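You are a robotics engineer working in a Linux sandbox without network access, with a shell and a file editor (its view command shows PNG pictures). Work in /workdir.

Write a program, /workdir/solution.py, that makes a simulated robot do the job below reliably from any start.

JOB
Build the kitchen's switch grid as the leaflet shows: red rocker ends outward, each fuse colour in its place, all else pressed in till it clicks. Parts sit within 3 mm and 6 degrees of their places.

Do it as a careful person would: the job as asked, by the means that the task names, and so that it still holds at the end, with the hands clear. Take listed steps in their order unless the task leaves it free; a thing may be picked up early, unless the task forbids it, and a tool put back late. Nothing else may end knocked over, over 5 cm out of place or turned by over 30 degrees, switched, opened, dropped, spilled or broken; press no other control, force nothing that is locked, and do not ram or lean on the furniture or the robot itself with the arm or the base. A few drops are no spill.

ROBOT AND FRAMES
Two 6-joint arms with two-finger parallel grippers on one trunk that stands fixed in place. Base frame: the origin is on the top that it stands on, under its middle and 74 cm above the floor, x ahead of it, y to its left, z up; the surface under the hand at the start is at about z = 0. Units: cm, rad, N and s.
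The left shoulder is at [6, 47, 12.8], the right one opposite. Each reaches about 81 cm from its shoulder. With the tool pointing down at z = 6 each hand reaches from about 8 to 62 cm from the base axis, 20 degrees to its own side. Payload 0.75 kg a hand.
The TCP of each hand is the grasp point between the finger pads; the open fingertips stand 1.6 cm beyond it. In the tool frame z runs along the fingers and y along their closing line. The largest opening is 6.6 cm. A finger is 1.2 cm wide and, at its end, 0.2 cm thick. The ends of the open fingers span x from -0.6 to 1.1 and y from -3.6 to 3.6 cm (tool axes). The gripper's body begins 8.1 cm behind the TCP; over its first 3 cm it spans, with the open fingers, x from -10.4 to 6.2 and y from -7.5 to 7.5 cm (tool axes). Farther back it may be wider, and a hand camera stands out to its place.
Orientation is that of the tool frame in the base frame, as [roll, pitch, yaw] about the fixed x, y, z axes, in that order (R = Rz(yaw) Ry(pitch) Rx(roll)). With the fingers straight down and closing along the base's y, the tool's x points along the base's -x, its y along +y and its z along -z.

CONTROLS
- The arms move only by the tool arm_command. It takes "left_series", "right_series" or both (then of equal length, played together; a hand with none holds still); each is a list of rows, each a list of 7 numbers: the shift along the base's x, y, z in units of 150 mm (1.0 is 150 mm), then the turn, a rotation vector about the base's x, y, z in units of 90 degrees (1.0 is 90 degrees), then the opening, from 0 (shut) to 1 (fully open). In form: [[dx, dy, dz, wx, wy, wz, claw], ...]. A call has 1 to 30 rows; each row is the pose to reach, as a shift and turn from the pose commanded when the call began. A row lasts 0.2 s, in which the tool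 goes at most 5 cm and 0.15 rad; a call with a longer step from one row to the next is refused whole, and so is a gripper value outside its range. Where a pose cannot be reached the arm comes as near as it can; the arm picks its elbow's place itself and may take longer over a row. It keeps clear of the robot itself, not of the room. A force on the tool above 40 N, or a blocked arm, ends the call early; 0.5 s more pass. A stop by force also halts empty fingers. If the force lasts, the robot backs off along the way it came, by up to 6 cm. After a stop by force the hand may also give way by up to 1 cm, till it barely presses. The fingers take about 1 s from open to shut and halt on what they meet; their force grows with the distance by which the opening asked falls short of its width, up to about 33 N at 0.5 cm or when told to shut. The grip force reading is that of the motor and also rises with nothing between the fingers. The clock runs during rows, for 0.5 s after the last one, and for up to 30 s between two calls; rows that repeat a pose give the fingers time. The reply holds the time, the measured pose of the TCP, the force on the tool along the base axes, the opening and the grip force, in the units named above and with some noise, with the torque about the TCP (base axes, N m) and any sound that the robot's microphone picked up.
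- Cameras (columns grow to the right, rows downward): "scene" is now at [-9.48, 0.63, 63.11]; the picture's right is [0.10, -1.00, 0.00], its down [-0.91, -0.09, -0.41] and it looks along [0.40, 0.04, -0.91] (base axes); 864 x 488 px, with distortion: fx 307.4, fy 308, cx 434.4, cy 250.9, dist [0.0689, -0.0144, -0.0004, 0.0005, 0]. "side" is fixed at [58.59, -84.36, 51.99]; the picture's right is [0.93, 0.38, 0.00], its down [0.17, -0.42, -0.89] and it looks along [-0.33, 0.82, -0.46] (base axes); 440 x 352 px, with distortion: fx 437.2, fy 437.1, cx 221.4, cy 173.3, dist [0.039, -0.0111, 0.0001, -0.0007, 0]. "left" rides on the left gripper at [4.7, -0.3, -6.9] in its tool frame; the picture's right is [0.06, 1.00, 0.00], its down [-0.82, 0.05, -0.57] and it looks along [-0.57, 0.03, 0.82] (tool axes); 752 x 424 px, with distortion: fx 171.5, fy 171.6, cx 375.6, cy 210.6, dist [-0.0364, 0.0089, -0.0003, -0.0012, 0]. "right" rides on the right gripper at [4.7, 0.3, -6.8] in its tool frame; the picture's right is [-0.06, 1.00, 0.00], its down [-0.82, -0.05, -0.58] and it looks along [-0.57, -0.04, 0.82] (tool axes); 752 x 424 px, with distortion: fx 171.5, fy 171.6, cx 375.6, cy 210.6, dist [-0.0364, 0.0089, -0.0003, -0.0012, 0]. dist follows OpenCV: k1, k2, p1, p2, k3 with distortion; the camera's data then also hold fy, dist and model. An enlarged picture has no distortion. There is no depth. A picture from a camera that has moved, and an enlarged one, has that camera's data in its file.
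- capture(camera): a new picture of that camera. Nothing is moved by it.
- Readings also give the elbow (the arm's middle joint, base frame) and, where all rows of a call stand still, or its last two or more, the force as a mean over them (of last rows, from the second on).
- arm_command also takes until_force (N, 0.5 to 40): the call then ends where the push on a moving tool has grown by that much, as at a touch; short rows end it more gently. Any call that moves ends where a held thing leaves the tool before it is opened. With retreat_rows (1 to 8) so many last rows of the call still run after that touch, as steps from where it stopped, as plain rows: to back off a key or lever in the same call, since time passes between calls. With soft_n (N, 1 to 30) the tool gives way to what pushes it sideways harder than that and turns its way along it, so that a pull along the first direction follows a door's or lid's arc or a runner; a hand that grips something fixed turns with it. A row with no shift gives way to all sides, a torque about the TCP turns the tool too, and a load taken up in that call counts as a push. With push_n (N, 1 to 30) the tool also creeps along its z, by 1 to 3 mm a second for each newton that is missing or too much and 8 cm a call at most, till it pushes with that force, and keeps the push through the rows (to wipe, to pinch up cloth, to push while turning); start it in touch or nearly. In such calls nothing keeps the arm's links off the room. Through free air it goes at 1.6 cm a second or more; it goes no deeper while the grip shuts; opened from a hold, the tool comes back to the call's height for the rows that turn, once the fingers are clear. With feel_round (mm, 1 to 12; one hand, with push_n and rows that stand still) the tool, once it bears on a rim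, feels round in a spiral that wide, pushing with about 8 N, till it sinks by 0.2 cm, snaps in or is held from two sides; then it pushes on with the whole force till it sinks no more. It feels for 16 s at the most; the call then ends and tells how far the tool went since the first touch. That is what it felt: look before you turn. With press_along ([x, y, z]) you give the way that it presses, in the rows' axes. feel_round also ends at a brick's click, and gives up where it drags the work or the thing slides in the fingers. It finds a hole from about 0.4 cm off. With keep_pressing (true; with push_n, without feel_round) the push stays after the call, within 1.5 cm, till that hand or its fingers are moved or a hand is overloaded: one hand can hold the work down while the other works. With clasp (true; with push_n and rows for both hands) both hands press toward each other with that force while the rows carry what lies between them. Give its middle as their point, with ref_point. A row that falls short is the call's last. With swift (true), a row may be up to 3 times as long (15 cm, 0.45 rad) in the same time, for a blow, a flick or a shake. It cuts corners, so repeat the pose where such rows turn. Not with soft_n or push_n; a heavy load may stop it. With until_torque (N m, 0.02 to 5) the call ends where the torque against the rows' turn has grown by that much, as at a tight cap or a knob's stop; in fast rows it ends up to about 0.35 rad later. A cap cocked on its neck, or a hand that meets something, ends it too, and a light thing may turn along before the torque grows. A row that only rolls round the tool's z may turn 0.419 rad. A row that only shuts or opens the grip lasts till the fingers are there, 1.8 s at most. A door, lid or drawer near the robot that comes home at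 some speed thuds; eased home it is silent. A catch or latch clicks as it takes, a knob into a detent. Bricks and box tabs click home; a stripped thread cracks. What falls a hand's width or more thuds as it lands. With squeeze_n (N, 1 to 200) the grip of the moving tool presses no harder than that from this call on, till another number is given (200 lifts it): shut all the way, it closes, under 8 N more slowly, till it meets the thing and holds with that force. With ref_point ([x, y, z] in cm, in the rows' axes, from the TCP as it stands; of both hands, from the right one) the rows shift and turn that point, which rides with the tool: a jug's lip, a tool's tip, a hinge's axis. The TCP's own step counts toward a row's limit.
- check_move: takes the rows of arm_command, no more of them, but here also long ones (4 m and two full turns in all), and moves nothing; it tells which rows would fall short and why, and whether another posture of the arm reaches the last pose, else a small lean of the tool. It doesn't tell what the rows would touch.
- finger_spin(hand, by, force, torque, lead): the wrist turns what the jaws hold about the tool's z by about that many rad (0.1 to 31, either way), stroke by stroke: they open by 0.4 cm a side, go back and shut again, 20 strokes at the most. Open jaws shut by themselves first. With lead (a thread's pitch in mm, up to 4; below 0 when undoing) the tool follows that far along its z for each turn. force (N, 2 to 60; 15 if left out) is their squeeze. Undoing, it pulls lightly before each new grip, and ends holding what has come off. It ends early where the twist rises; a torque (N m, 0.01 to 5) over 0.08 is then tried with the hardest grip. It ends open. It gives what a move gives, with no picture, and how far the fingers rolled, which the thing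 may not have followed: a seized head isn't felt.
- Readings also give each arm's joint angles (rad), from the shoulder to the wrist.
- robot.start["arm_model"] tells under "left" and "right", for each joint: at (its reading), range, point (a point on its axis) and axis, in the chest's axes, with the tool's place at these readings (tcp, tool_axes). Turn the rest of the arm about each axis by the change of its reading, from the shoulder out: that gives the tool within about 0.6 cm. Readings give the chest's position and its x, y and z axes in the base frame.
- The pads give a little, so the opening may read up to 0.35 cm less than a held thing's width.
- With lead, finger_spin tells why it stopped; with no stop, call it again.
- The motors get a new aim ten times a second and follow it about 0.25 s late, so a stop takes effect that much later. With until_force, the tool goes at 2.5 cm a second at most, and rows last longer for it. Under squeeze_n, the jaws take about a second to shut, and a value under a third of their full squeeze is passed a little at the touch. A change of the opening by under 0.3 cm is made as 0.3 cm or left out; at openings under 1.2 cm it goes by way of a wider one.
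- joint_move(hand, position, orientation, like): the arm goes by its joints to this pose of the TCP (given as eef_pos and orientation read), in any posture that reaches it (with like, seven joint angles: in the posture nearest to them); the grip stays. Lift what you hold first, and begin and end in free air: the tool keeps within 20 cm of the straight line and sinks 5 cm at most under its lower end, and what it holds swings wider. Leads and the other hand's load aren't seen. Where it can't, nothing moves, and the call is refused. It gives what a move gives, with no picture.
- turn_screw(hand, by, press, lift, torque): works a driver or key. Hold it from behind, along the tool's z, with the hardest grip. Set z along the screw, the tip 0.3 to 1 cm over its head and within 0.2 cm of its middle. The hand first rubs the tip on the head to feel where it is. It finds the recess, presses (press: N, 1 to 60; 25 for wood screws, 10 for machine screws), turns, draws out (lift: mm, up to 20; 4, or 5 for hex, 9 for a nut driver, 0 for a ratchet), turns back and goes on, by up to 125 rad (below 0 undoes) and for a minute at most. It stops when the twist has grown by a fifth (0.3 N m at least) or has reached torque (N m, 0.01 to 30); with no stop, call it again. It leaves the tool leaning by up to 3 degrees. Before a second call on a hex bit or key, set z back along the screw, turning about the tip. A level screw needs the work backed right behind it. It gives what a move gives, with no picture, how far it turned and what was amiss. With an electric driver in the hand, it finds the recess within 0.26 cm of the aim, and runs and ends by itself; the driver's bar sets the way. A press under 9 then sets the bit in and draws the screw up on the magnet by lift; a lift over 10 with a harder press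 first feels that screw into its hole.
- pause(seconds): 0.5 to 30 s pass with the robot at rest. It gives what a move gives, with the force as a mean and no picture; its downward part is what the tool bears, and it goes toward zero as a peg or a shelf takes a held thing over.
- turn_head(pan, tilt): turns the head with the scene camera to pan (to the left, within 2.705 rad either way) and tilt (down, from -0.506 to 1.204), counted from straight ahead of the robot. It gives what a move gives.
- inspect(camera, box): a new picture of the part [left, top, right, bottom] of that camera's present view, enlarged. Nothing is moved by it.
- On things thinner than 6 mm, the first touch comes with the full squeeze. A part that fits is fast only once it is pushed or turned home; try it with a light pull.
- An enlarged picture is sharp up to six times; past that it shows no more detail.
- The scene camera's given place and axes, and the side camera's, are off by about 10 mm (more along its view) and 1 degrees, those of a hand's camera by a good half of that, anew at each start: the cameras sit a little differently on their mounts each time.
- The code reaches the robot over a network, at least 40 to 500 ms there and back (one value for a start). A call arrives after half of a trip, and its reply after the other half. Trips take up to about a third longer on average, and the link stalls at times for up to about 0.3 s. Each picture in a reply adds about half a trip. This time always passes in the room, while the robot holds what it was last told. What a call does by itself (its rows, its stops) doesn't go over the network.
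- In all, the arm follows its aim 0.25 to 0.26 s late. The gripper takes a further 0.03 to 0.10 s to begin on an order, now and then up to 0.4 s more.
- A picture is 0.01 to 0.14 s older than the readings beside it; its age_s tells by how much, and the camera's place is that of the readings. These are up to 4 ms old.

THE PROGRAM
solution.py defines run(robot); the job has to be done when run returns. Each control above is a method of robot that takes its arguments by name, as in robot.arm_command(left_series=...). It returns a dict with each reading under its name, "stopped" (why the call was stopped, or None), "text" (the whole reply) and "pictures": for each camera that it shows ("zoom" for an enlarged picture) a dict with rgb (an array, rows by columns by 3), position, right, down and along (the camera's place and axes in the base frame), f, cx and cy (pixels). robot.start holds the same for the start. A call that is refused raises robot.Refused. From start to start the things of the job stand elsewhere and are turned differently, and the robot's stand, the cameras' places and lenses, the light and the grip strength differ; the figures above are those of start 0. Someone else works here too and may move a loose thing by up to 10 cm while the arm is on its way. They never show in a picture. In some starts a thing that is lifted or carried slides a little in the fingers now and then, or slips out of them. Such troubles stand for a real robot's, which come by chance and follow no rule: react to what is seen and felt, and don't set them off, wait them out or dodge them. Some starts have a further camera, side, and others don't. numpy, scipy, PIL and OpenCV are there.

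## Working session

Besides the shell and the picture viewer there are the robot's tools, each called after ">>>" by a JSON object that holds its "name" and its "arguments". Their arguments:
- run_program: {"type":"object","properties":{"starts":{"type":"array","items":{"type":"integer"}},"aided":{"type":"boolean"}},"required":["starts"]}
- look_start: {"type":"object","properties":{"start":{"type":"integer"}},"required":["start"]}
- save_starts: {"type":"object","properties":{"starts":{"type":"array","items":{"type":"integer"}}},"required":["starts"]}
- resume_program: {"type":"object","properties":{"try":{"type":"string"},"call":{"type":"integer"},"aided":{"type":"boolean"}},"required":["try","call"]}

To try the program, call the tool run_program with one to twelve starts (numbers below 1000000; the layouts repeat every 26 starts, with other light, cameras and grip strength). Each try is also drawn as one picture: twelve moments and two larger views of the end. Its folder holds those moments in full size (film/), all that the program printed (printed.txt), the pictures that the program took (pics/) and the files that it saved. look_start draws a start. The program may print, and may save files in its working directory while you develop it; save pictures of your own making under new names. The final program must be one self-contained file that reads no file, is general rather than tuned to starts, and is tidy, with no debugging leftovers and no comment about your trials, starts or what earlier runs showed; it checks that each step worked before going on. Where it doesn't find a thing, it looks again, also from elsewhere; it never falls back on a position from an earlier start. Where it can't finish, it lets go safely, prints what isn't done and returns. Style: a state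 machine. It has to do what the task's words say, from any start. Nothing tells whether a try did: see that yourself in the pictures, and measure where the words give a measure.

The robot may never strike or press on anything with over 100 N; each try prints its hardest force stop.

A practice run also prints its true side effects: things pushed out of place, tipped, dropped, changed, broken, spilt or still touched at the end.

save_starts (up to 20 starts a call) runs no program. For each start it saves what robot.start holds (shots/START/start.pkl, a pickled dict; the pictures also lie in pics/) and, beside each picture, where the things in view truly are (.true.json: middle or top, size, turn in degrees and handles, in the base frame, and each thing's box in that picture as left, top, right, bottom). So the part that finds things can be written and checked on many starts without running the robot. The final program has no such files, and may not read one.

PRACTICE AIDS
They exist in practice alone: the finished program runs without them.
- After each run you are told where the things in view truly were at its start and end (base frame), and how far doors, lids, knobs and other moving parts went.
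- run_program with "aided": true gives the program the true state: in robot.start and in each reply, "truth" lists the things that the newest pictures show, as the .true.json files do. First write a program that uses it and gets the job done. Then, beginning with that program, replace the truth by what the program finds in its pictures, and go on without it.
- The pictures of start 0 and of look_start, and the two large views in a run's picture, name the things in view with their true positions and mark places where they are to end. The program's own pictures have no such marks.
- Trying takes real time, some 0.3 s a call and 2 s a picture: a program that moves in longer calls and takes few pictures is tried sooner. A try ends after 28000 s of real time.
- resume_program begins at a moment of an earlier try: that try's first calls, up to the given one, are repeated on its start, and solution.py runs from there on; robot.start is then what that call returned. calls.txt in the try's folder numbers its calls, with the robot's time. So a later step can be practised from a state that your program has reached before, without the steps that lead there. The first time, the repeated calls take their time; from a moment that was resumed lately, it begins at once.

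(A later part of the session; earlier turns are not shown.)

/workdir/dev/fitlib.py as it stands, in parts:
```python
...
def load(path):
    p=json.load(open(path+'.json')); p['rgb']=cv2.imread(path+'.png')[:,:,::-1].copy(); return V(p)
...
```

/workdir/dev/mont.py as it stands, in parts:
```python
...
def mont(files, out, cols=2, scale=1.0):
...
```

```bash
cd /workdir; cat dev/lib0.py dev/kin0.py; cat solution.py; cat mont.py
```

```text
import numpy as np, pickle, time
from scipy.spatial.transform import Rotation as Rot
DOWN=np.diag([-1.,1,-1])
def Rz(a): return Rot.from_euler('z',a).as_matrix()
def Ry(a): return Rot.from_euler('y',a).as_matrix()
def Rx(a): return Rot.from_euler('x',a).as_matrix()
class B:
    def __init__(s,robot):
        s.r=robot; s.last=robot.start; s.log=[]; s.grip={'left':1.,'right':1.}
    def call(s,name,tag=None,**k):
        r=getattr(s.r,name)(**k)
        if 'left_eef_pos' in r: s.last=r
        s.log.append(dict(name=name,tag=tag,args=k,reply=r,state={a:b for a,b in s.last.items() if a not in('pictures','text','truth','arm_model')}))
        return r
    def pose(s,h):
        return np.array(s.last[h+'_eef_pos']),Rot.from_euler('xyz',s.last[h+'_orientation']).as_matrix()
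    def rel(s,h,d,w=(0,0,0),grip=None,step=3.,hold=1,**k):
        if grip is not None: s.grip[h]=grip
        d=np.array(d,float); w=np.array(w,float)
        n=int(max(1,np.ceil(np.linalg.norm(d)/step),np.ceil(np.linalg.norm(w)/0.12)))
        m=int(np.ceil(n/26)); n=int(np.ceil(n/m))
        for _ in range(m):
            rows=[[*(d/m*(i+1)/n/15),*(w/m*(i+1)/n/(np.pi/2)),s.grip[h]] for i in range(n)]
            rows+=[rows[-1]]*hold
            r=s.call('arm_command',**{h+'_series':[[float(x) for x in q] for q in rows]},**k)
        return r
    def go(s,h,p,R=DOWN,it=1,**k):
        for _ in range(it):
            p0,R0=s.pose(h)
            r=s.rel(h,np.array(p)-p0,Rot.from_matrix(R@R0.T).as_rotvec(),**k)
        return r
    def campose(s,h):
        p,R=s.pose(h); c=s.r.start['pictures'][h]
        p0=np.array(s.r.start[h+'_eef_pos']); R0=Rot.from_euler('xyz',s.r.start[h+'_orientation']).as_matrix()
        C=np.array([c['right'],c['down'],c['along']]).T
        return p+R@R0.T@(c['position']-p0), R@R0.T@C
    def zoom(s,h,P,mag,tag=None):
        c=s.r.start['pictures'][h]
        if h=='scene': p,C=s.scene['position'],np.array([s.scene['right'],s.scene['down'],s.scene['along']]).T
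        else: p,C=s.campose(h)
        q=C.T@(np.array(P)-p); u=c['cx']+c['f']*q[0]/q[2]; v=c['cy']+c['f']*q[1]/q[2]
        H,W=c['rgb'].shape[:2]; w,hh=W/mag/2,H/mag/2
        u=np.clip(u,w,W-w); v=np.clip(v,hh,H-hh)
        return s.call('inspect',tag=tag,camera=h,box=[int(u-w),int(v-hh),int(u+w),int(v+hh)])
    def save(s):
        pickle.dump(dict(start=s.r.start,log=s.log),open('log.pkl','wb'))
import numpy as np
from scipy.spatial.transform import Rotation as Rot
IDX=[0,1,3,4,5,6]
class Kin:
    def __init__(s,m,chest):
        s.at=np.array(m['at'])[IDX]; s.pt=np.array(m['point'])[IDX]+chest; s.ax=np.array(m['axis'])[IDX]; s.ax/=np.linalg.norm(s.ax,axis=1)[:,None]
        s.tcp=np.array(m['tcp'])+chest; s.R=Rot.from_matrix(np.array(m['tool_axes']).T).as_matrix(); s.rng=np.array(m['range'])[IDX]
    def fk(s,q):
        R=np.eye(3); t=np.zeros(3); A=[];P=[]
        for i in range(6):
            A.append(R@s.ax[i]); P.append(R@s.pt[i]+t)
            Q=Rot.from_rotvec(s.ax[i]*(q[i]-s.at[i])).as_matrix()
            t=t+R@(s.pt[i]-Q@s.pt[i]); R=R@Q
        p=R@s.tcp+t; A=np.array(A);P=np.array(P)
        return p,R@s.R,np.vstack([np.cross(A,p-P).T,A.T])
    def ik(s,p,R,q):
        q=np.array(q,float)
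        for _ in range(30):
            a,b,J=s.fk(q); e=np.r_[p-a,Rot.from_matrix(R@b.T).as_rotvec()]
            d=np.linalg.solve(J,e); q+=d*min(1,0.3/np.abs(d).max().clip(1e-9))
            if np.abs(d).max()<1e-7:break
        return q
import sys; sys.path.insert(0,'/workdir/dev')
from lib0 import *
from kin0 import *
def run(robot):
    b=B(robot); st=robot.start; g=np.random.default_rng(1)
    aim={h:b.pose(h) for h in ('left','right')}
    K={h:Kin(st['arm_model'][h],np.array(st['chest position'])) for h in aim}
    def move(tg,swift=True,tag=None):
        D={h:(np.array(t[0])-aim[h][0],t[2] if len(t)>2 else Rot.from_matrix(t[1]@aim[h][1].T).as_rotvec()) for h,t in tg.items()}
        n=int(max(1,*[np.ceil(max(np.linalg.norm(d)/(9 if swift else 3),np.linalg.norm(w)/(0.28 if swift else 0.09))) for d,w in D.values()]))
        s=(np.arange(n)+1)/n; s=s*s*(3-2*s)
        k={h+'_series':[[*map(float,d*x/15),*map(float,w*x/(np.pi/2)),b.grip[h]] for x in s] for h,(d,w) in D.items()}
        r=b.call('arm_command',tag=tag,swift=swift,**k)
        for h,(d,w) in D.items(): aim[h]=(aim[h][0]+d,Rot.from_rotvec(w).as_matrix()@aim[h][1])
        if r['stopped'] or 'short' in r['text']: print(r['stopped'],r['text'][-600:])
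    def look(h): b.call('inspect',tag='cal_'+h,camera=h,box=[188,0,564,212])
    try:
        move({'left':([24,45,26],DOWN),'right':([24,-45,26],DOWN)})
        b.call('turn_head',pan=0,tilt=1.0)
        b.scene=b.call('capture',camera='scene',tag='all')['pictures']['scene']; f=b.scene['f']
        for P,F in (([28,26,2],1150),([28,-24,2],1150),([30,1,4],1150)): b.zoom('scene',P,F/f,tag='survey')
        poses=[(24,30,16,0,0),(34,24,14,-0.8,0),(20,20,12,-1.6,0),(28,22,12,-2.4,0),(26,26,12,0.9,0),(24,24,12,1.8,0),(24,24,12,-0.8,0.6),(24,24,12,-0.8,-0.6),(26,24,12,0.7,0.6),(26,24,12,0.7,-0.6),(26,24,12,-2.2,0.6),(40,30,12,-1.5,0),(18,36,12,-0.3,0)]
        prev=0
        for x,y,z,yaw,t in poses:
            if abs(yaw-prev)>2.5: move({h:([x,s*y,z],Rz(s*(yaw+prev)/2)@DOWN) for h,s in (('left',1),('right',-1))})
            prev=yaw
            move({h:([x,s*y,z],Rz(s*yaw)@Ry(t)@DOWN) for h,s in (('left',1),('right',-1))},tag='long')
            look('left'); look('right')
            for k in range(2):
                move({h:(aim[h][0]+g.normal(size=3)*0.7,Rot.from_rotvec(g.normal(size=3)*0.02).as_matrix()@aim[h][1]) for h in aim},swift=False,tag='small')
        for h,s,o in (('left',1,'right'),('right',-1,'left')):
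            move({h:([24,s*8,16],Rz(-s*0.8)@DOWN),o:([24,-s*40,20],DOWN)},tag='long'); look(h)
            move({h:([22,0,14],Rz(-s*0.2)@DOWN)},tag='long'); look(h)
            for k in range(5):
                move({h:(aim[h][0]+g.normal(size=3)*0.6,Rot.from_rotvec(g.normal(size=3)*0.03).as_matrix()@aim[h][1])},swift=False,tag='small'); look(h)
        move({'right':([22,-12,24],DOWN)})
        move({'right':([22,0,26],Rx(1.0)@DOWN)}); move({'right':([22,0,26],Rx(np.pi/2)@DOWN)})
        for a in (0.75,0.75-np.pi/2,):
            move({'right':([22,0,26],Ry(-a)@Rx(np.pi/2)@DOWN)})
            b.zoom('scene',[22,-7,26],1100/f,tag='gripper')
    finally: b.save()
import sys, cv2, numpy as np
def mont(files, out, cols=2, scale=1.0):
    ims=[cv2.imread(f) if isinstance(f,str) else f for f in files]
    ims=[cv2.resize(i,None,fx=scale,fy=scale,interpolation=cv2.INTER_AREA if scale<1 else cv2.INTER_CUBIC) for i in ims]
    h=max(i.shape[0] for i in ims); w=max(i.shape[1] for i in ims)
    rows=(len(ims)+cols-1)//cols
    M=np.zeros((rows*h,cols*w,3),np.uint8)
    for k,i in enumerate(ims):
        M[k//cols*h:k//cols*h+i.shape[0],k%cols*w:k%cols*w+i.shape[1]]=i
    cv2.imwrite(out,M)
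if __name__=='__main__':
    mont(sys.argv[4:],sys.argv[1],int(sys.argv[2]),float(sys.argv[3]))
```

```bash
cd /workdir; ls runs/005_start0/pics | head -80; ls runs/006_start1/pics runs/007_start7/pics; cat dev/fitlib.py; cat dev/m4.py dev/m5.py
```

```text
000_left.json
000_left.png
000_right.json
000_right.png
000_scene.json
000_scene.png
000_side.json
000_side.png
003_left.json
003_left.png
004_zoom.json
004_zoom.png
007_left.json
007_left.png
008_zoom.json
008_zoom.png
011_left.json
011_left.png
012_zoom.json
012_zoom.png
014_left.json
014_left.png
015_zoom.json
015_zoom.png
020_left.json
020_left.png
021_zoom.json
021_zoom.png
025_left.json
025_left.png
026_zoom.json
026_zoom.png
029_left.json
029_left.png
031_zoom.json
031_zoom.png
035_left.json
035_left.png
036_zoom.json
036_zoom.png
039_left.json
039_left.png
041_zoom.json
041_zoom.png
044_left.json
044_left.png
045_zoom.json
045_zoom.png
049_left.json
049_left.png
050_zoom.json
050_zoom.png
054_zoom.json
054_zoom.png
057_zoom.json
057_zoom.png
061_zoom.json
061_zoom.png
064_zoom.json
064_zoom.png
065_zoom.json
065_zoom.png
069_zoom.json
069_zoom.png
070_zoom.json
070_zoom.png
074_zoom.json
074_zoom.png
075_zoom.json
075_zoom.png
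079_zoom.json
079_zoom.png
080_zoom.json
080_zoom.png
083_zoom.json
083_zoom.png
089_zoom.json
089_zoom.png
093_zoom.json
093_zoom.png
runs/006_start1/pics:
000_left.json
000_left.png
000_right.json
000_right.png
000_scene.json
000_scene.png
000_side.json
000_side.png
003_scene.json
003_scene.png
004_zoom.json
004_zoom.png
005_zoom.json
005_zoom.png
006_zoom.json
006_zoom.png
007_zoom.json
007_zoom.png
008_zoom.json
008_zoom.png

runs/007_start7/pics:
000_left.json
000_left.png
000_right.json
000_right.png
000_scene.json
000_scene.png
000_side.json
000_side.png
003_scene.json
003_scene.png
004_zoom.json
004_zoom.png
005_zoom.json
005_zoom.png
006_zoom.json
006_zoom.png
008_zoom.json
008_zoom.png
009_zoom.json
009_zoom.png
013_zoom.json
013_zoom.png
014_zoom.json
014_zoom.png
019_zoom.json
019_zoom.png
020_zoom.json
020_zoom.png
025_zoom.json
025_zoom.png
026_zoom.json
026_zoom.png
032_zoom.json
032_zoom.png
033_zoom.json
033_zoom.png
037_zoom.json
037_zoom.png
038_zoom.json
038_zoom.png
044_zoom.json
044_zoom.png
045_zoom.json
045_zoom.png
050_zoom.json
050_zoom.png
051_zoom.json
051_zoom.png
056_zoom.json
056_zoom.png
057_zoom.json
057_zoom.png
061_zoom.json
061_zoom.png
062_zoom.json
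062_zoom.png
068_zoom.json
068_zoom.png
069_zoom.json
069_zoom.png
074_zoom.json
074_zoom.png
075_zoom.json
075_zoom.png
080_zoom.json
080_zoom.png
081_zoom.json
081_zoom.png
085_zoom.json
085_zoom.png
087_zoom.json
087_zoom.png
090_zoom.json
090_zoom.png
092_zoom.json
092_zoom.png
094_zoom.json
094_zoom.png
096_zoom.json
096_zoom.png
098_zoom.json
098_zoom.png
101_zoom.json
101_zoom.png
103_zoom.json
103_zoom.png
105_zoom.json
105_zoom.png
107_zoom.json
107_zoom.png
109_zoom.json
109_zoom.png
112_zoom.json
112_zoom.png
114_zoom.json
114_zoom.png
120_zoom.json
120_zoom.png
122_zoom.json
122_zoom.png
import sys; sys.path[:0]=['/workdir/src','/workdir/dev']
from a_geometry import *
import json,pickle
class V:
    def __init__(s,p):
        s.rgb=p['rgb']; s.f=p['f']; s.c=np.array([p['cx'],p['cy']]); s.T=pose(p['position'],Rotation.from_matrix(np.array([p['right'],p['down'],p['along']]).T).as_matrix())
        s.img=cv2.GaussianBlur(s.rgb.astype(np.float32),(0,0),0.8)
    def proj(s,P): return s.f*P[:,:2]/P[:,2:]+s.c
def load(path):
    p=json.load(open(path+'.json')); p['rgb']=cv2.imread(path+'.png')[:,:,::-1].copy(); return V(p)
def search(v,uv,nrm,rng,minc=3):
    k=np.arange(-rng-1,rng+2,1.0); tan=np.c_[-nrm[:,1],nrm[:,0]]
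    prof=0
    for t in (-1.5,0,1.5):
        m=(uv[:,None]+k[None,:,None]*nrm[:,None]+t*tan[:,None]).astype(np.float32)
        prof=prof+cv2.remap(v.img,m[...,0],m[...,1],cv2.INTER_LINEAR,borderMode=cv2.BORDER_REPLICATE)/3
    g=np.linalg.norm(prof[:,2:]-prof[:,:-2],axis=2)/2
    pk=(g[:,1:-1]>=g[:,:-2])&(g[:,1:-1]>g[:,2:])&(g[:,1:-1]>minc)
    kk=k[2:-2]
    sc=np.where(pk,np.sqrt(g[:,1:-1])*np.exp(-0.5*(kk/(0.6*rng))**2),0)
    i=sc.argmax(1); r=np.arange(len(uv)); a,b,c=g[r,i],g[r,i+1],g[r,i+2]
    return kk[i]+0.5*(a-c)/np.minimum(a-2*b+c,-1e-6), sc[r,i]>0, b
def visible(v,S,T,mask=None):
    P,A,n1,n2,col=S.edges; eye=inv(T)[:3,3]
    d=unit(eye-P); f1=(d*n1).sum(1); f2=(d*n2).sum(1)
    ok=((f1>0)|(f2>0))&(((n1*n2).sum(1)<0.9)|(f1*f2<0))
    ok&=~S.hides(P+0.012*unit(n1+n2),eye)
    Pc=apply(T,P); uv=v.proj(Pc); H,W=v.rgb.shape[:2]
    ok&=(Pc[:,2]>1)&(uv[:,0]>3)&(uv[:,0]<W-4)&(uv[:,1]>3)&(uv[:,1]<H-4)
    if mask is not None: ok&=~mask[uv[:,1].clip(0,H-1).astype(int),uv[:,0].clip(0,W-1).astype(int)]
    return np.flatnonzero(ok)
def match(v,S,T,rng,mask=None):
    i=visible(v,S,T,mask); P,A=S.edges[0][i],S.edges[1][i]
    uv=v.proj(apply(T,P)); t=unit(v.proj(apply(T,P+0.01*A))-uv); n=np.c_[-t[:,1],t[:,0]]
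    d,ok,g=search(v,uv,n,rng)
    return P[ok],(uv+d[:,None]*n)[ok],n[ok],g[ok],i[ok]
def fit(v,S,T,rngs=(20,12,8,5,3,3),mask=None):
    for rng in rngs:
        P,m,n,g,_=match(v,S,T,rng,mask)
        for it in range(4):
            Pc=apply(T,P); r=((m-v.proj(Pc))*n).sum(1)
            G=np.c_[n*v.f/Pc[:,2:],-(n*Pc[:,:2]).sum(1)*v.f/Pc[:,2]**2]
            J=np.c_[G,np.cross(Pc-T[:3,3],G)]
            s=max(0.5,rng/(2+it)); w=np.minimum(g/12,1)/(1+(r/s)**2)**2
            T=nudged(T,np.linalg.solve(J.T@(J*w[:,None])+np.diag([1,1,1,10,10,10]),J.T@(w*r)))
    return T,(np.abs(r)<1).sum()/max(1,len(visible(v,S,T,mask))),np.median(np.abs(r))
def draw(v,items,scale=1,crop=None):
    im=cv2.resize(v.rgb[:,:,::-1],None,fx=scale,fy=scale,interpolation=cv2.INTER_CUBIC)
    U=[]
    for S,T in items:
        uv=(v.proj(apply(T,S.edges[0][visible(v,S,T)]))+0.5)*scale-0.5; U.append(uv)
        for u in uv: cv2.circle(im,tuple((u*16).astype(int).tolist()),12,(255,0,255),-1,cv2.LINE_AA,4)
    if crop:
        U=np.vstack(U); c=((U.min(0)+U.max(0))/2); im=cv2.getRectSubPix(im,crop,tuple(c.tolist()))
    return im
def bundle(build,par,views,free,rngs=(5,3,3,2),prior=0.3):
    """views: list of [V,T,mask]"""
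    par=dict(par); p0=dict(par)
    for rng in rngs:
        S=build(par); M=[match(v,S,T,rng,mk) for v,T,mk in views]
        # derivative of the edge points by shape parameter
        D=[]
        def raw(Sh):
            return np.vstack([[s.corners[a],s.corners[b]] for s in Sh.solids for a,b,_,_ in s.edges]).reshape(-1,2,3)
        E=raw(S); P=S.edges[0]
        L=E[:,1]-E[:,0]; t=(((P[:,None]-E[None,:,0])*L).sum(2)/(L*L).sum(1).clip(1e-9)).clip(0,1)
        dist=np.linalg.norm(E[None,:,0]+t[...,None]*L-P[:,None],axis=2); e=dist.argmin(1); t=t[np.arange(len(P)),e][:,None]
        for k in free:
            q=dict(par); q[k]+=1e-3; dE=(raw(build(q))-E)/1e-3
            D.append(dE[e,0]*(1-t)+dE[e,1]*t)
        D=np.array(D); x=np.zeros(len(free)); nf=len(free)
        for it in range(4):
            Hs=np.eye(nf+6*len(views))*1e-3; b=np.zeros(len(Hs)); R=[]
            for j,((v,T,mk),(P,m,n,g,i)) in enumerate(zip(views,M)):
                Pc=apply(T,P+np.tensordot(x,D[:,i],1)); r=((m-v.proj(Pc))*n).sum(1)
                G=np.c_[n*v.f/Pc[:,2:],-(n*Pc[:,:2]).sum(1)*v.f/Pc[:,2]**2]
                J=np.c_[((D[:,i]@T[:3,:3].T)*G).sum(2).T,G,np.cross(Pc-T[:3,3],G)]
                w=np.minimum(g/12,1)/(1+(r/max(0.6,rng/(1.5+it)))**2)**2
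                ix=np.r_[:nf,nf+6*j:nf+6*j+6]; Hs[np.ix_(ix,ix)]+=J.T@(J*w[:,None]); b[ix]+=J.T@(w*r); R.append(r)
            Hs[:nf,:nf]+=np.eye(nf)/prior**2; b[:nf]+=(np.array([p0[k]-par[k] for k in free])-x)/prior**2
            d=np.linalg.solve(Hs,b); x+=d[:nf]
            for j,vw in enumerate(views): vw[1]=nudged(vw[1],d[nf+6*j:nf+6*j+6])
        for k,dx in zip(free,x): par[k]+=dx
    sd=np.sqrt(np.diag(np.linalg.inv(Hs)))[:nf]
    print(' '.join(f'{k}={par[k]:.3f}({s:.3f})' for k,s in zip(free,sd)),'| med',[round(float(np.median(np.abs(r))),2) for r in R])
    return par
def pnp(v,obj,px):
    K=np.array([[v.f,0,v.c[0]],[0,v.f,v.c[1]],[0,0,1]])
    ok,r,t=cv2.solvePnP(np.array(obj,float),np.array(px,float),K,None,flags=cv2.SOLVEPNP_SQPNP)
    return pose(t.ravel(),rot(r.ravel()))
def fingermask(v):
    g=v.rgb.astype(int); m=((g.max(2)<135)&(g.max(2)-g.min(2)<9)).astype(np.uint8)
    m=cv2.morphologyEx(m,cv2.MORPH_OPEN,np.ones((7,7)))
    n,l=cv2.connectedComponents(m); keep=np.unique(np.r_[l[-1],l[:,0],l[:,-1]]); m=np.isin(l,keep[keep>0])
    return cv2.dilate(m.astype(np.uint8),np.ones((9,9)))>0
from m3 import *
def module(p,kind):
    c=p['ch']; z0=-p['bh']
    s=[prism(centred(p['bw']-2*c,p['bl']-2*c),z0,z0+p['chz'],5,centred(p['bw'],p['bl'])),prism(centred(p['bw'],p['bl']),z0+p['chz'],0,5),
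       prism(centred(2.5,4.6),0,p['ft'],2)]
    if kind=='s':
        s.append(prism(centred(p['zw'],p['zl']),p['ft'],p['zt'],2))
        T=pose((0,0,p['rz']),rot(EX*p['ra'])); L=p['rl']/2
        s.append(prism(rectangle(-p['rw']/2,p['rw']/2,-L,p['red']),-0.4,0,2).moved(T)); s.append(prism(rectangle(-p['rw']/2,p['rw']/2,p['red'],L),-0.4,0,6).moved(T))
    else:
        s+=pierced(p['zw'],-p['zl']/2,p['zl']/2,[([0],0,p['hw'],p['hl'])],p['ft'],p['zt'],2)
    for a in (-1,1):
        for b in (-1,1):
            s.append(prism(circle(p['dd'],n=12),0,0.005,7).moved(pose((a*p['bw']/2,b*p['dy'],p['dz']),rot(EY*a*np.pi/2))))
    return Shape(s,0.08)
if __name__=='__main__':
    par=dict(bw=2.1,bl=3.9,bh=2.4,ch=0.15,chz=0.25,ft=0.2,zw=2.0,zl=3.4,zt=1.1,rz=1.35,ra=0.1,rl=2.8,rw=1.5,red=0.7,dd=0.5,dy=1.0,dz=-1.7)
    S=module(par,'s'); views=[]
    T0=pose((25.8,20.2,2.4),rot(EZ*np.radians(5))@rot(-EY*np.radians(86)))@pose((0,0,0.45))
    for n in (64,69,74,79):
        v=load(P5%n); mk=fingermask(v); b=multi(v,S,inv(v.T)@T0,(0.4,0.01),40,mk,(30,20,12,8,5,3)); views.append([v,b[0],mk]); print(b[1:])
    f=lambda p:module(p,'s')
    par=bundle(f,par,views,list(par),(8,6,5,4,3,2,2,2),0.1)
    ims=[draw(v,[(f(par),T)],1.8,(480,480)) for v,T,_ in views]
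    for k in 'rz ra rl rw red'.split(): par.pop(k)
    par.update(zl=2.8,zt=1.2,hw=1.2,hl=1.8); f=lambda p:module(p,'h'); S=f(par); views=[]
    for T0 in (pose((27.4,-29.5,2.4),rot(EZ*np.radians(-96))@rot(-EY*np.radians(86)))@pose((0,0,0.6)),level(29.4,-24.8,3.6,-np.pi/2)):
      for n in (89,93,96,100):
        v=load(P5%n); mk=fingermask(v); b=multi(v,S,inv(v.T)@T0,(0.5,0.02),60,mk,(20,12,8,5,3)); views.append([v,b[0],mk]); print(b[1:])
    par=bundle(f,par,views,list(par),(5,4,3,2,2,2),0.1)
    ims+=[draw(v,[(f(par),T)],2.2,(480,480)) for v,T,_ in views]
    mont(ims,'/workdir/v/b.png',4,0.9)
from m4 import *
def carrier(p):
    c=p['ch']; z0=-p['sh']
    s=[prism(centred(p['sw']-2*c,p['sl']-2*c),z0,z0+p['chz'],4,centred(p['sw'],p['sl'])),prism(centred(p['hw'],p['hl']),0,3.6-p['sh'],5)]
    R=pose(R=np.array([[0,0,1],[1,0,0],[0,1,0.]]))
    s+=[b.moved(R) for b in pierced(p['sl'],z0+p['chz'],0,[([0],p['wz'],p['ww'],p['wl'])],-p['sw']/2,p['sw']/2,4)]
    return Shape(s,0.05)
def grommet(p):
    return Shape([prism(circle(p['sd']-2*p['ch']),-p['sh'],-p['sh']+p['chz'],4,circle(p['sd'])),prism(circle(p['sd']),-p['sh']+p['chz'],0,4),prism(circle(2.6),0,p['cap'],5)],0.1)
if __name__=='__main__':
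    par=dict(sw=1.05,sl=1.55,sh=2.8,ch=0.15,chz=0.2,hw=1.4,hl=2.0,wz=-1.2,ww=0.8,wl=2.2); S=carrier(par); views=[]
    for T0,ns in ((pose((16.3,-28.3,0.6),rot(EZ*np.radians(-70))@rot(-EY*np.radians(86)))@pose((0,0,1.0)),(110,114)),(level(42.9,-37.5,4.0,np.radians(156)),(117,121))):
      for n in ns:
        v=load(P5%n); b=max((multi(v,S,inv(v.T)@T1,(0.5,0.02),60,None,(40,30,20,12,8,5,3)) for T1 in (T0,pose(T0[:3,3],rot(EZ*np.pi)@T0[:3,:3]))),key=lambda b:b[1]); views.append([v,b[0],None]); print(b[1:],(v.T@b[0])[:3,3])
    par=bundle(carrier,par,views,list(par),(8,6,5,4,3,2,2,2),0.1)
    ims=[draw(v,[(carrier(par),T)],1.6,(420,420)) for v,T,_ in views]
    par=dict(sd=1.85,ch=0.15,chz=0.2,sh=0.6,cap=0.9); S=grommet(par); views=[]
    for T0,ns in ((pose((18.9,20.4,1.3),rot(-EY*np.radians(90)))@pose((0,0,-0.15)),(83,74)),(level(27.5,26.1,1.8),(70,75,80))):
      for n in ns:
        v=load(P5%n); b=multi(v,S,inv(v.T)@T0,(0.5,0.02),60,None,(30,20,12,8,5,3)); views.append([v,b[0],None]); print(b[1:],(v.T@b[0])[:3,3])
    par=bundle(grommet,par,views[:2],list(par),(5,4,3,2,2,2),0.1)
    ims+=[draw(v,[(grommet(par),T)],2,(420,420)) for v,T,_ in views[:4]]
    mont(ims,'/workdir/v/b.png',4,0.9)
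```

View /workdir/start0/pics/000_scene.png

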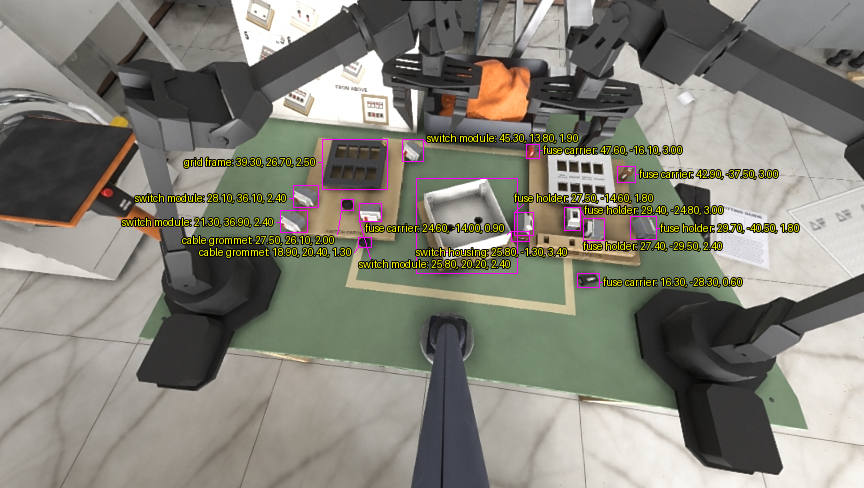

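```bash
cd /workdir; python mont.py v/a.png 2 1 runs/007_start7/pics/00{4,5,6}_zoom.png runs/007_start7/pics/003_scene.png; python mont.py v/b.png 2 0.9 runs/005_start0/pics/{064,074,089,110,021,036}_zoom.png
```

```text
(no output)
```

View /workdir/v/a.png

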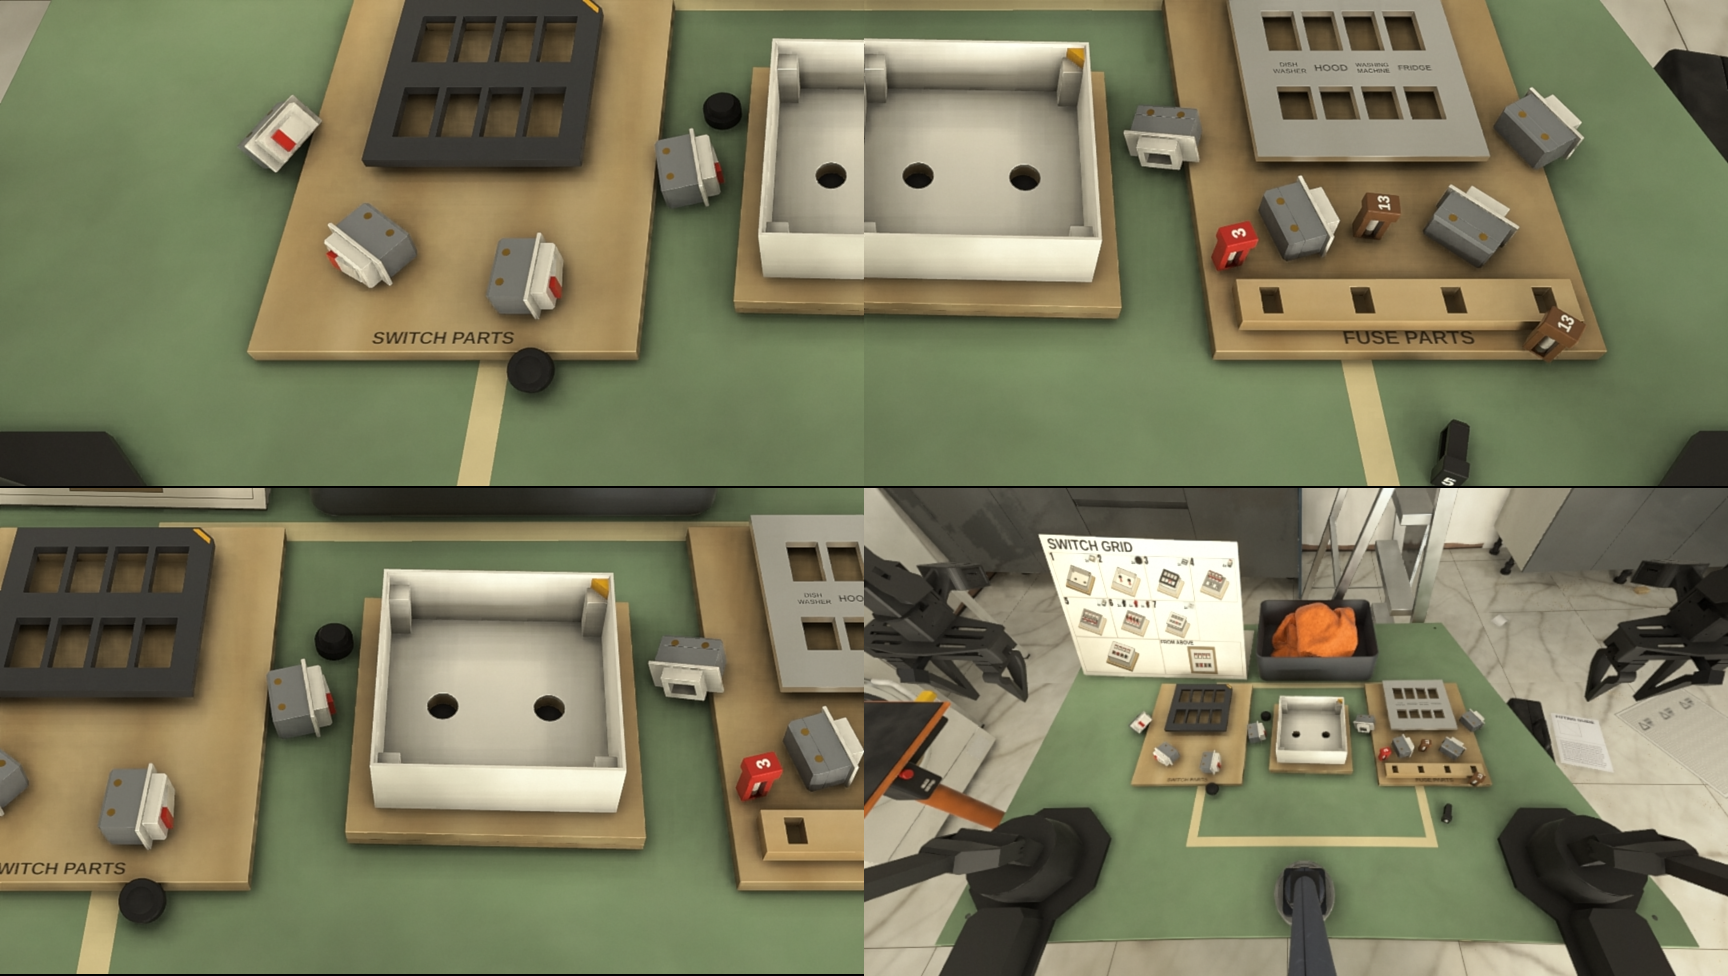

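View /workdir/v/b.png

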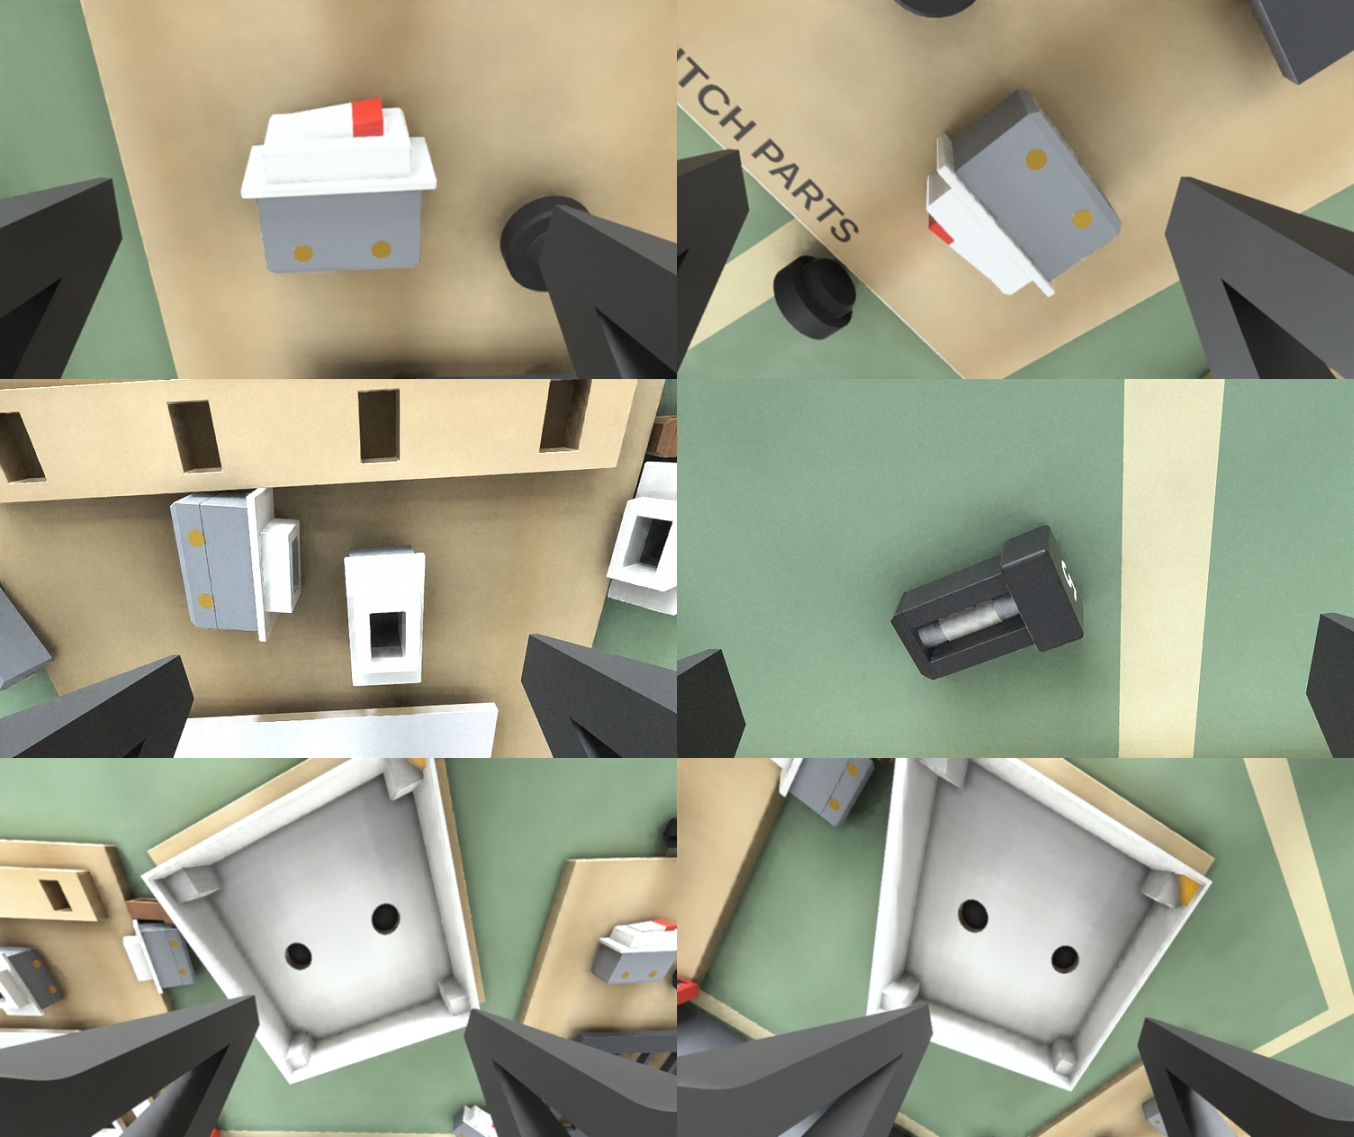

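```bash
cd /workdir; cat > dev/c1.py <<'E'
import pickle,cv2,numpy as np
ims=[]
for n in range(26):
    s=pickle.load(open(f'shots/{n}/start.pkl','rb'))
    out=[]
    for c in ('scene','left','right'):
        im=cv2.GaussianBlur(s['pictures'][c]['rgb'].astype(np.float32),(0,0),1.5)+4
        L=np.log(im); u=L[...,0]-L[...,1]; v=L[...,2]-L[...,1]
        g=(u<-0.1)&(v<-0.1)&(im[...,1]>60)
        m=np.median(im[g],0)
        out.append('%3d %3d %3d (%.2f %.2f) %4.1f'%(*m,np.log(m[0]/m[1]),np.log(m[2]/m[1]),100*g.mean()))
    print(n,' | '.join(out))
    if n%2==0 and n<24: ims.append(s['pictures']['left']['rgb'][:260,130:620,::-1])
import sys; sys.path.insert(0,'dev'); from mont import mont
mont(ims,'v/a.png',4,0.8)
E
python dev/c1.py
```

```text
0 116 135 109 (-0.15 -0.21) 16.1 |  97 115  94 (-0.17 -0.21) 14.4 | 104 126 106 (-0.19 -0.18) 16.7
numpy/_core/fromnumeric.py:3860: RuntimeWarning: Mean of empty slice.
  return _methods._mean(a, axis=axis, dtype=dtype,
numpy/_core/_methods.py:136: RuntimeWarning: invalid value encountered in divide
  ret = um.true_divide(
Traceback (most recent call last):
  File "/workdir/dev/c1.py", line 11, in <module>
    out.append('%3d %3d %3d (%.2f %.2f) %4.1f'%(*m,np.log(m[0]/m[1]),np.log(m[2]/m[1]),100*g.mean()))
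               ~~~~~~~~~~~~~~~~~~~~~~~~~~~~~~~^~~~~~~~~~~~~~~~~~~~~~~~~~~~~~~~~~~~~~~~~~~~~~~~~~~~~~
ValueError: cannot convert float NaN to integer
```

View /workdir/v/a.png

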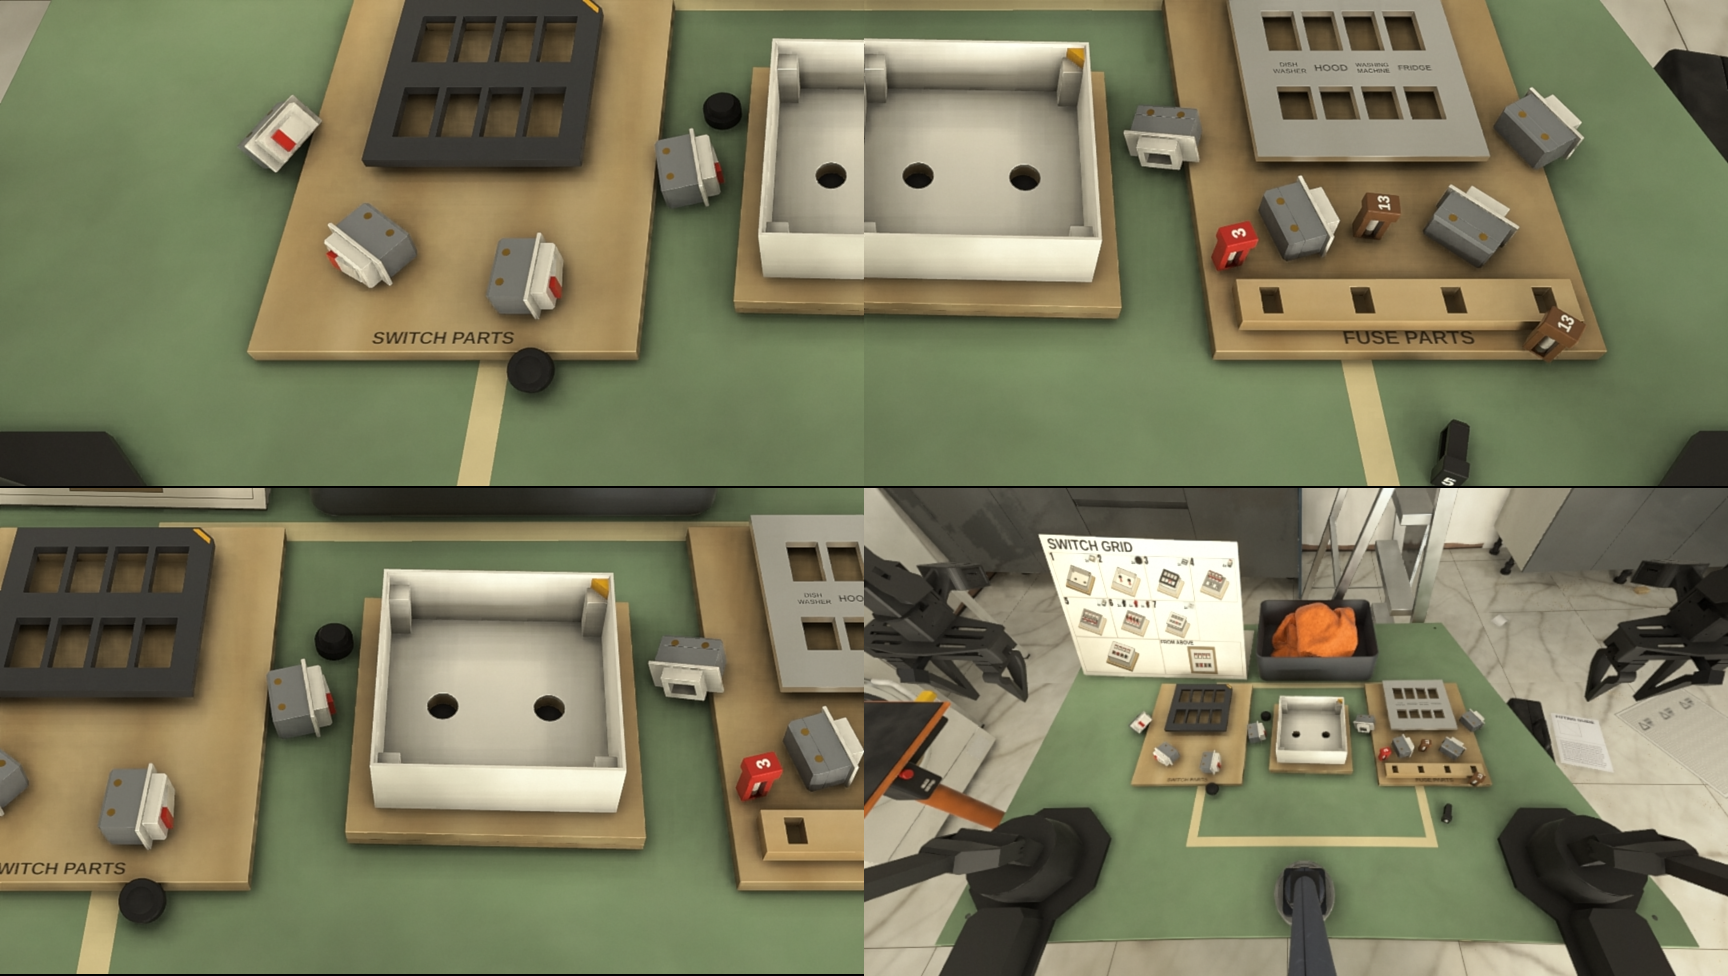

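```bash
cd /workdir; cat > dev/c1.py <<'E'
import pickle,cv2,numpy as np
ims=[]
for n in range(26):
    s=pickle.load(open(f'shots/{n}/start.pkl','rb'))
    im=s['pictures']['scene']['rgb'][70:370,200:680,::-1].copy(); cv2.putText(im,str(n),(5,290),0,1,(255,0,255),2); ims.append(im)
import sys; sys.path.insert(0,'dev'); from mont import mont
mont(ims,'v/a.png',5,0.7)
E
python dev/c1.py
```

```text
(no output)
```

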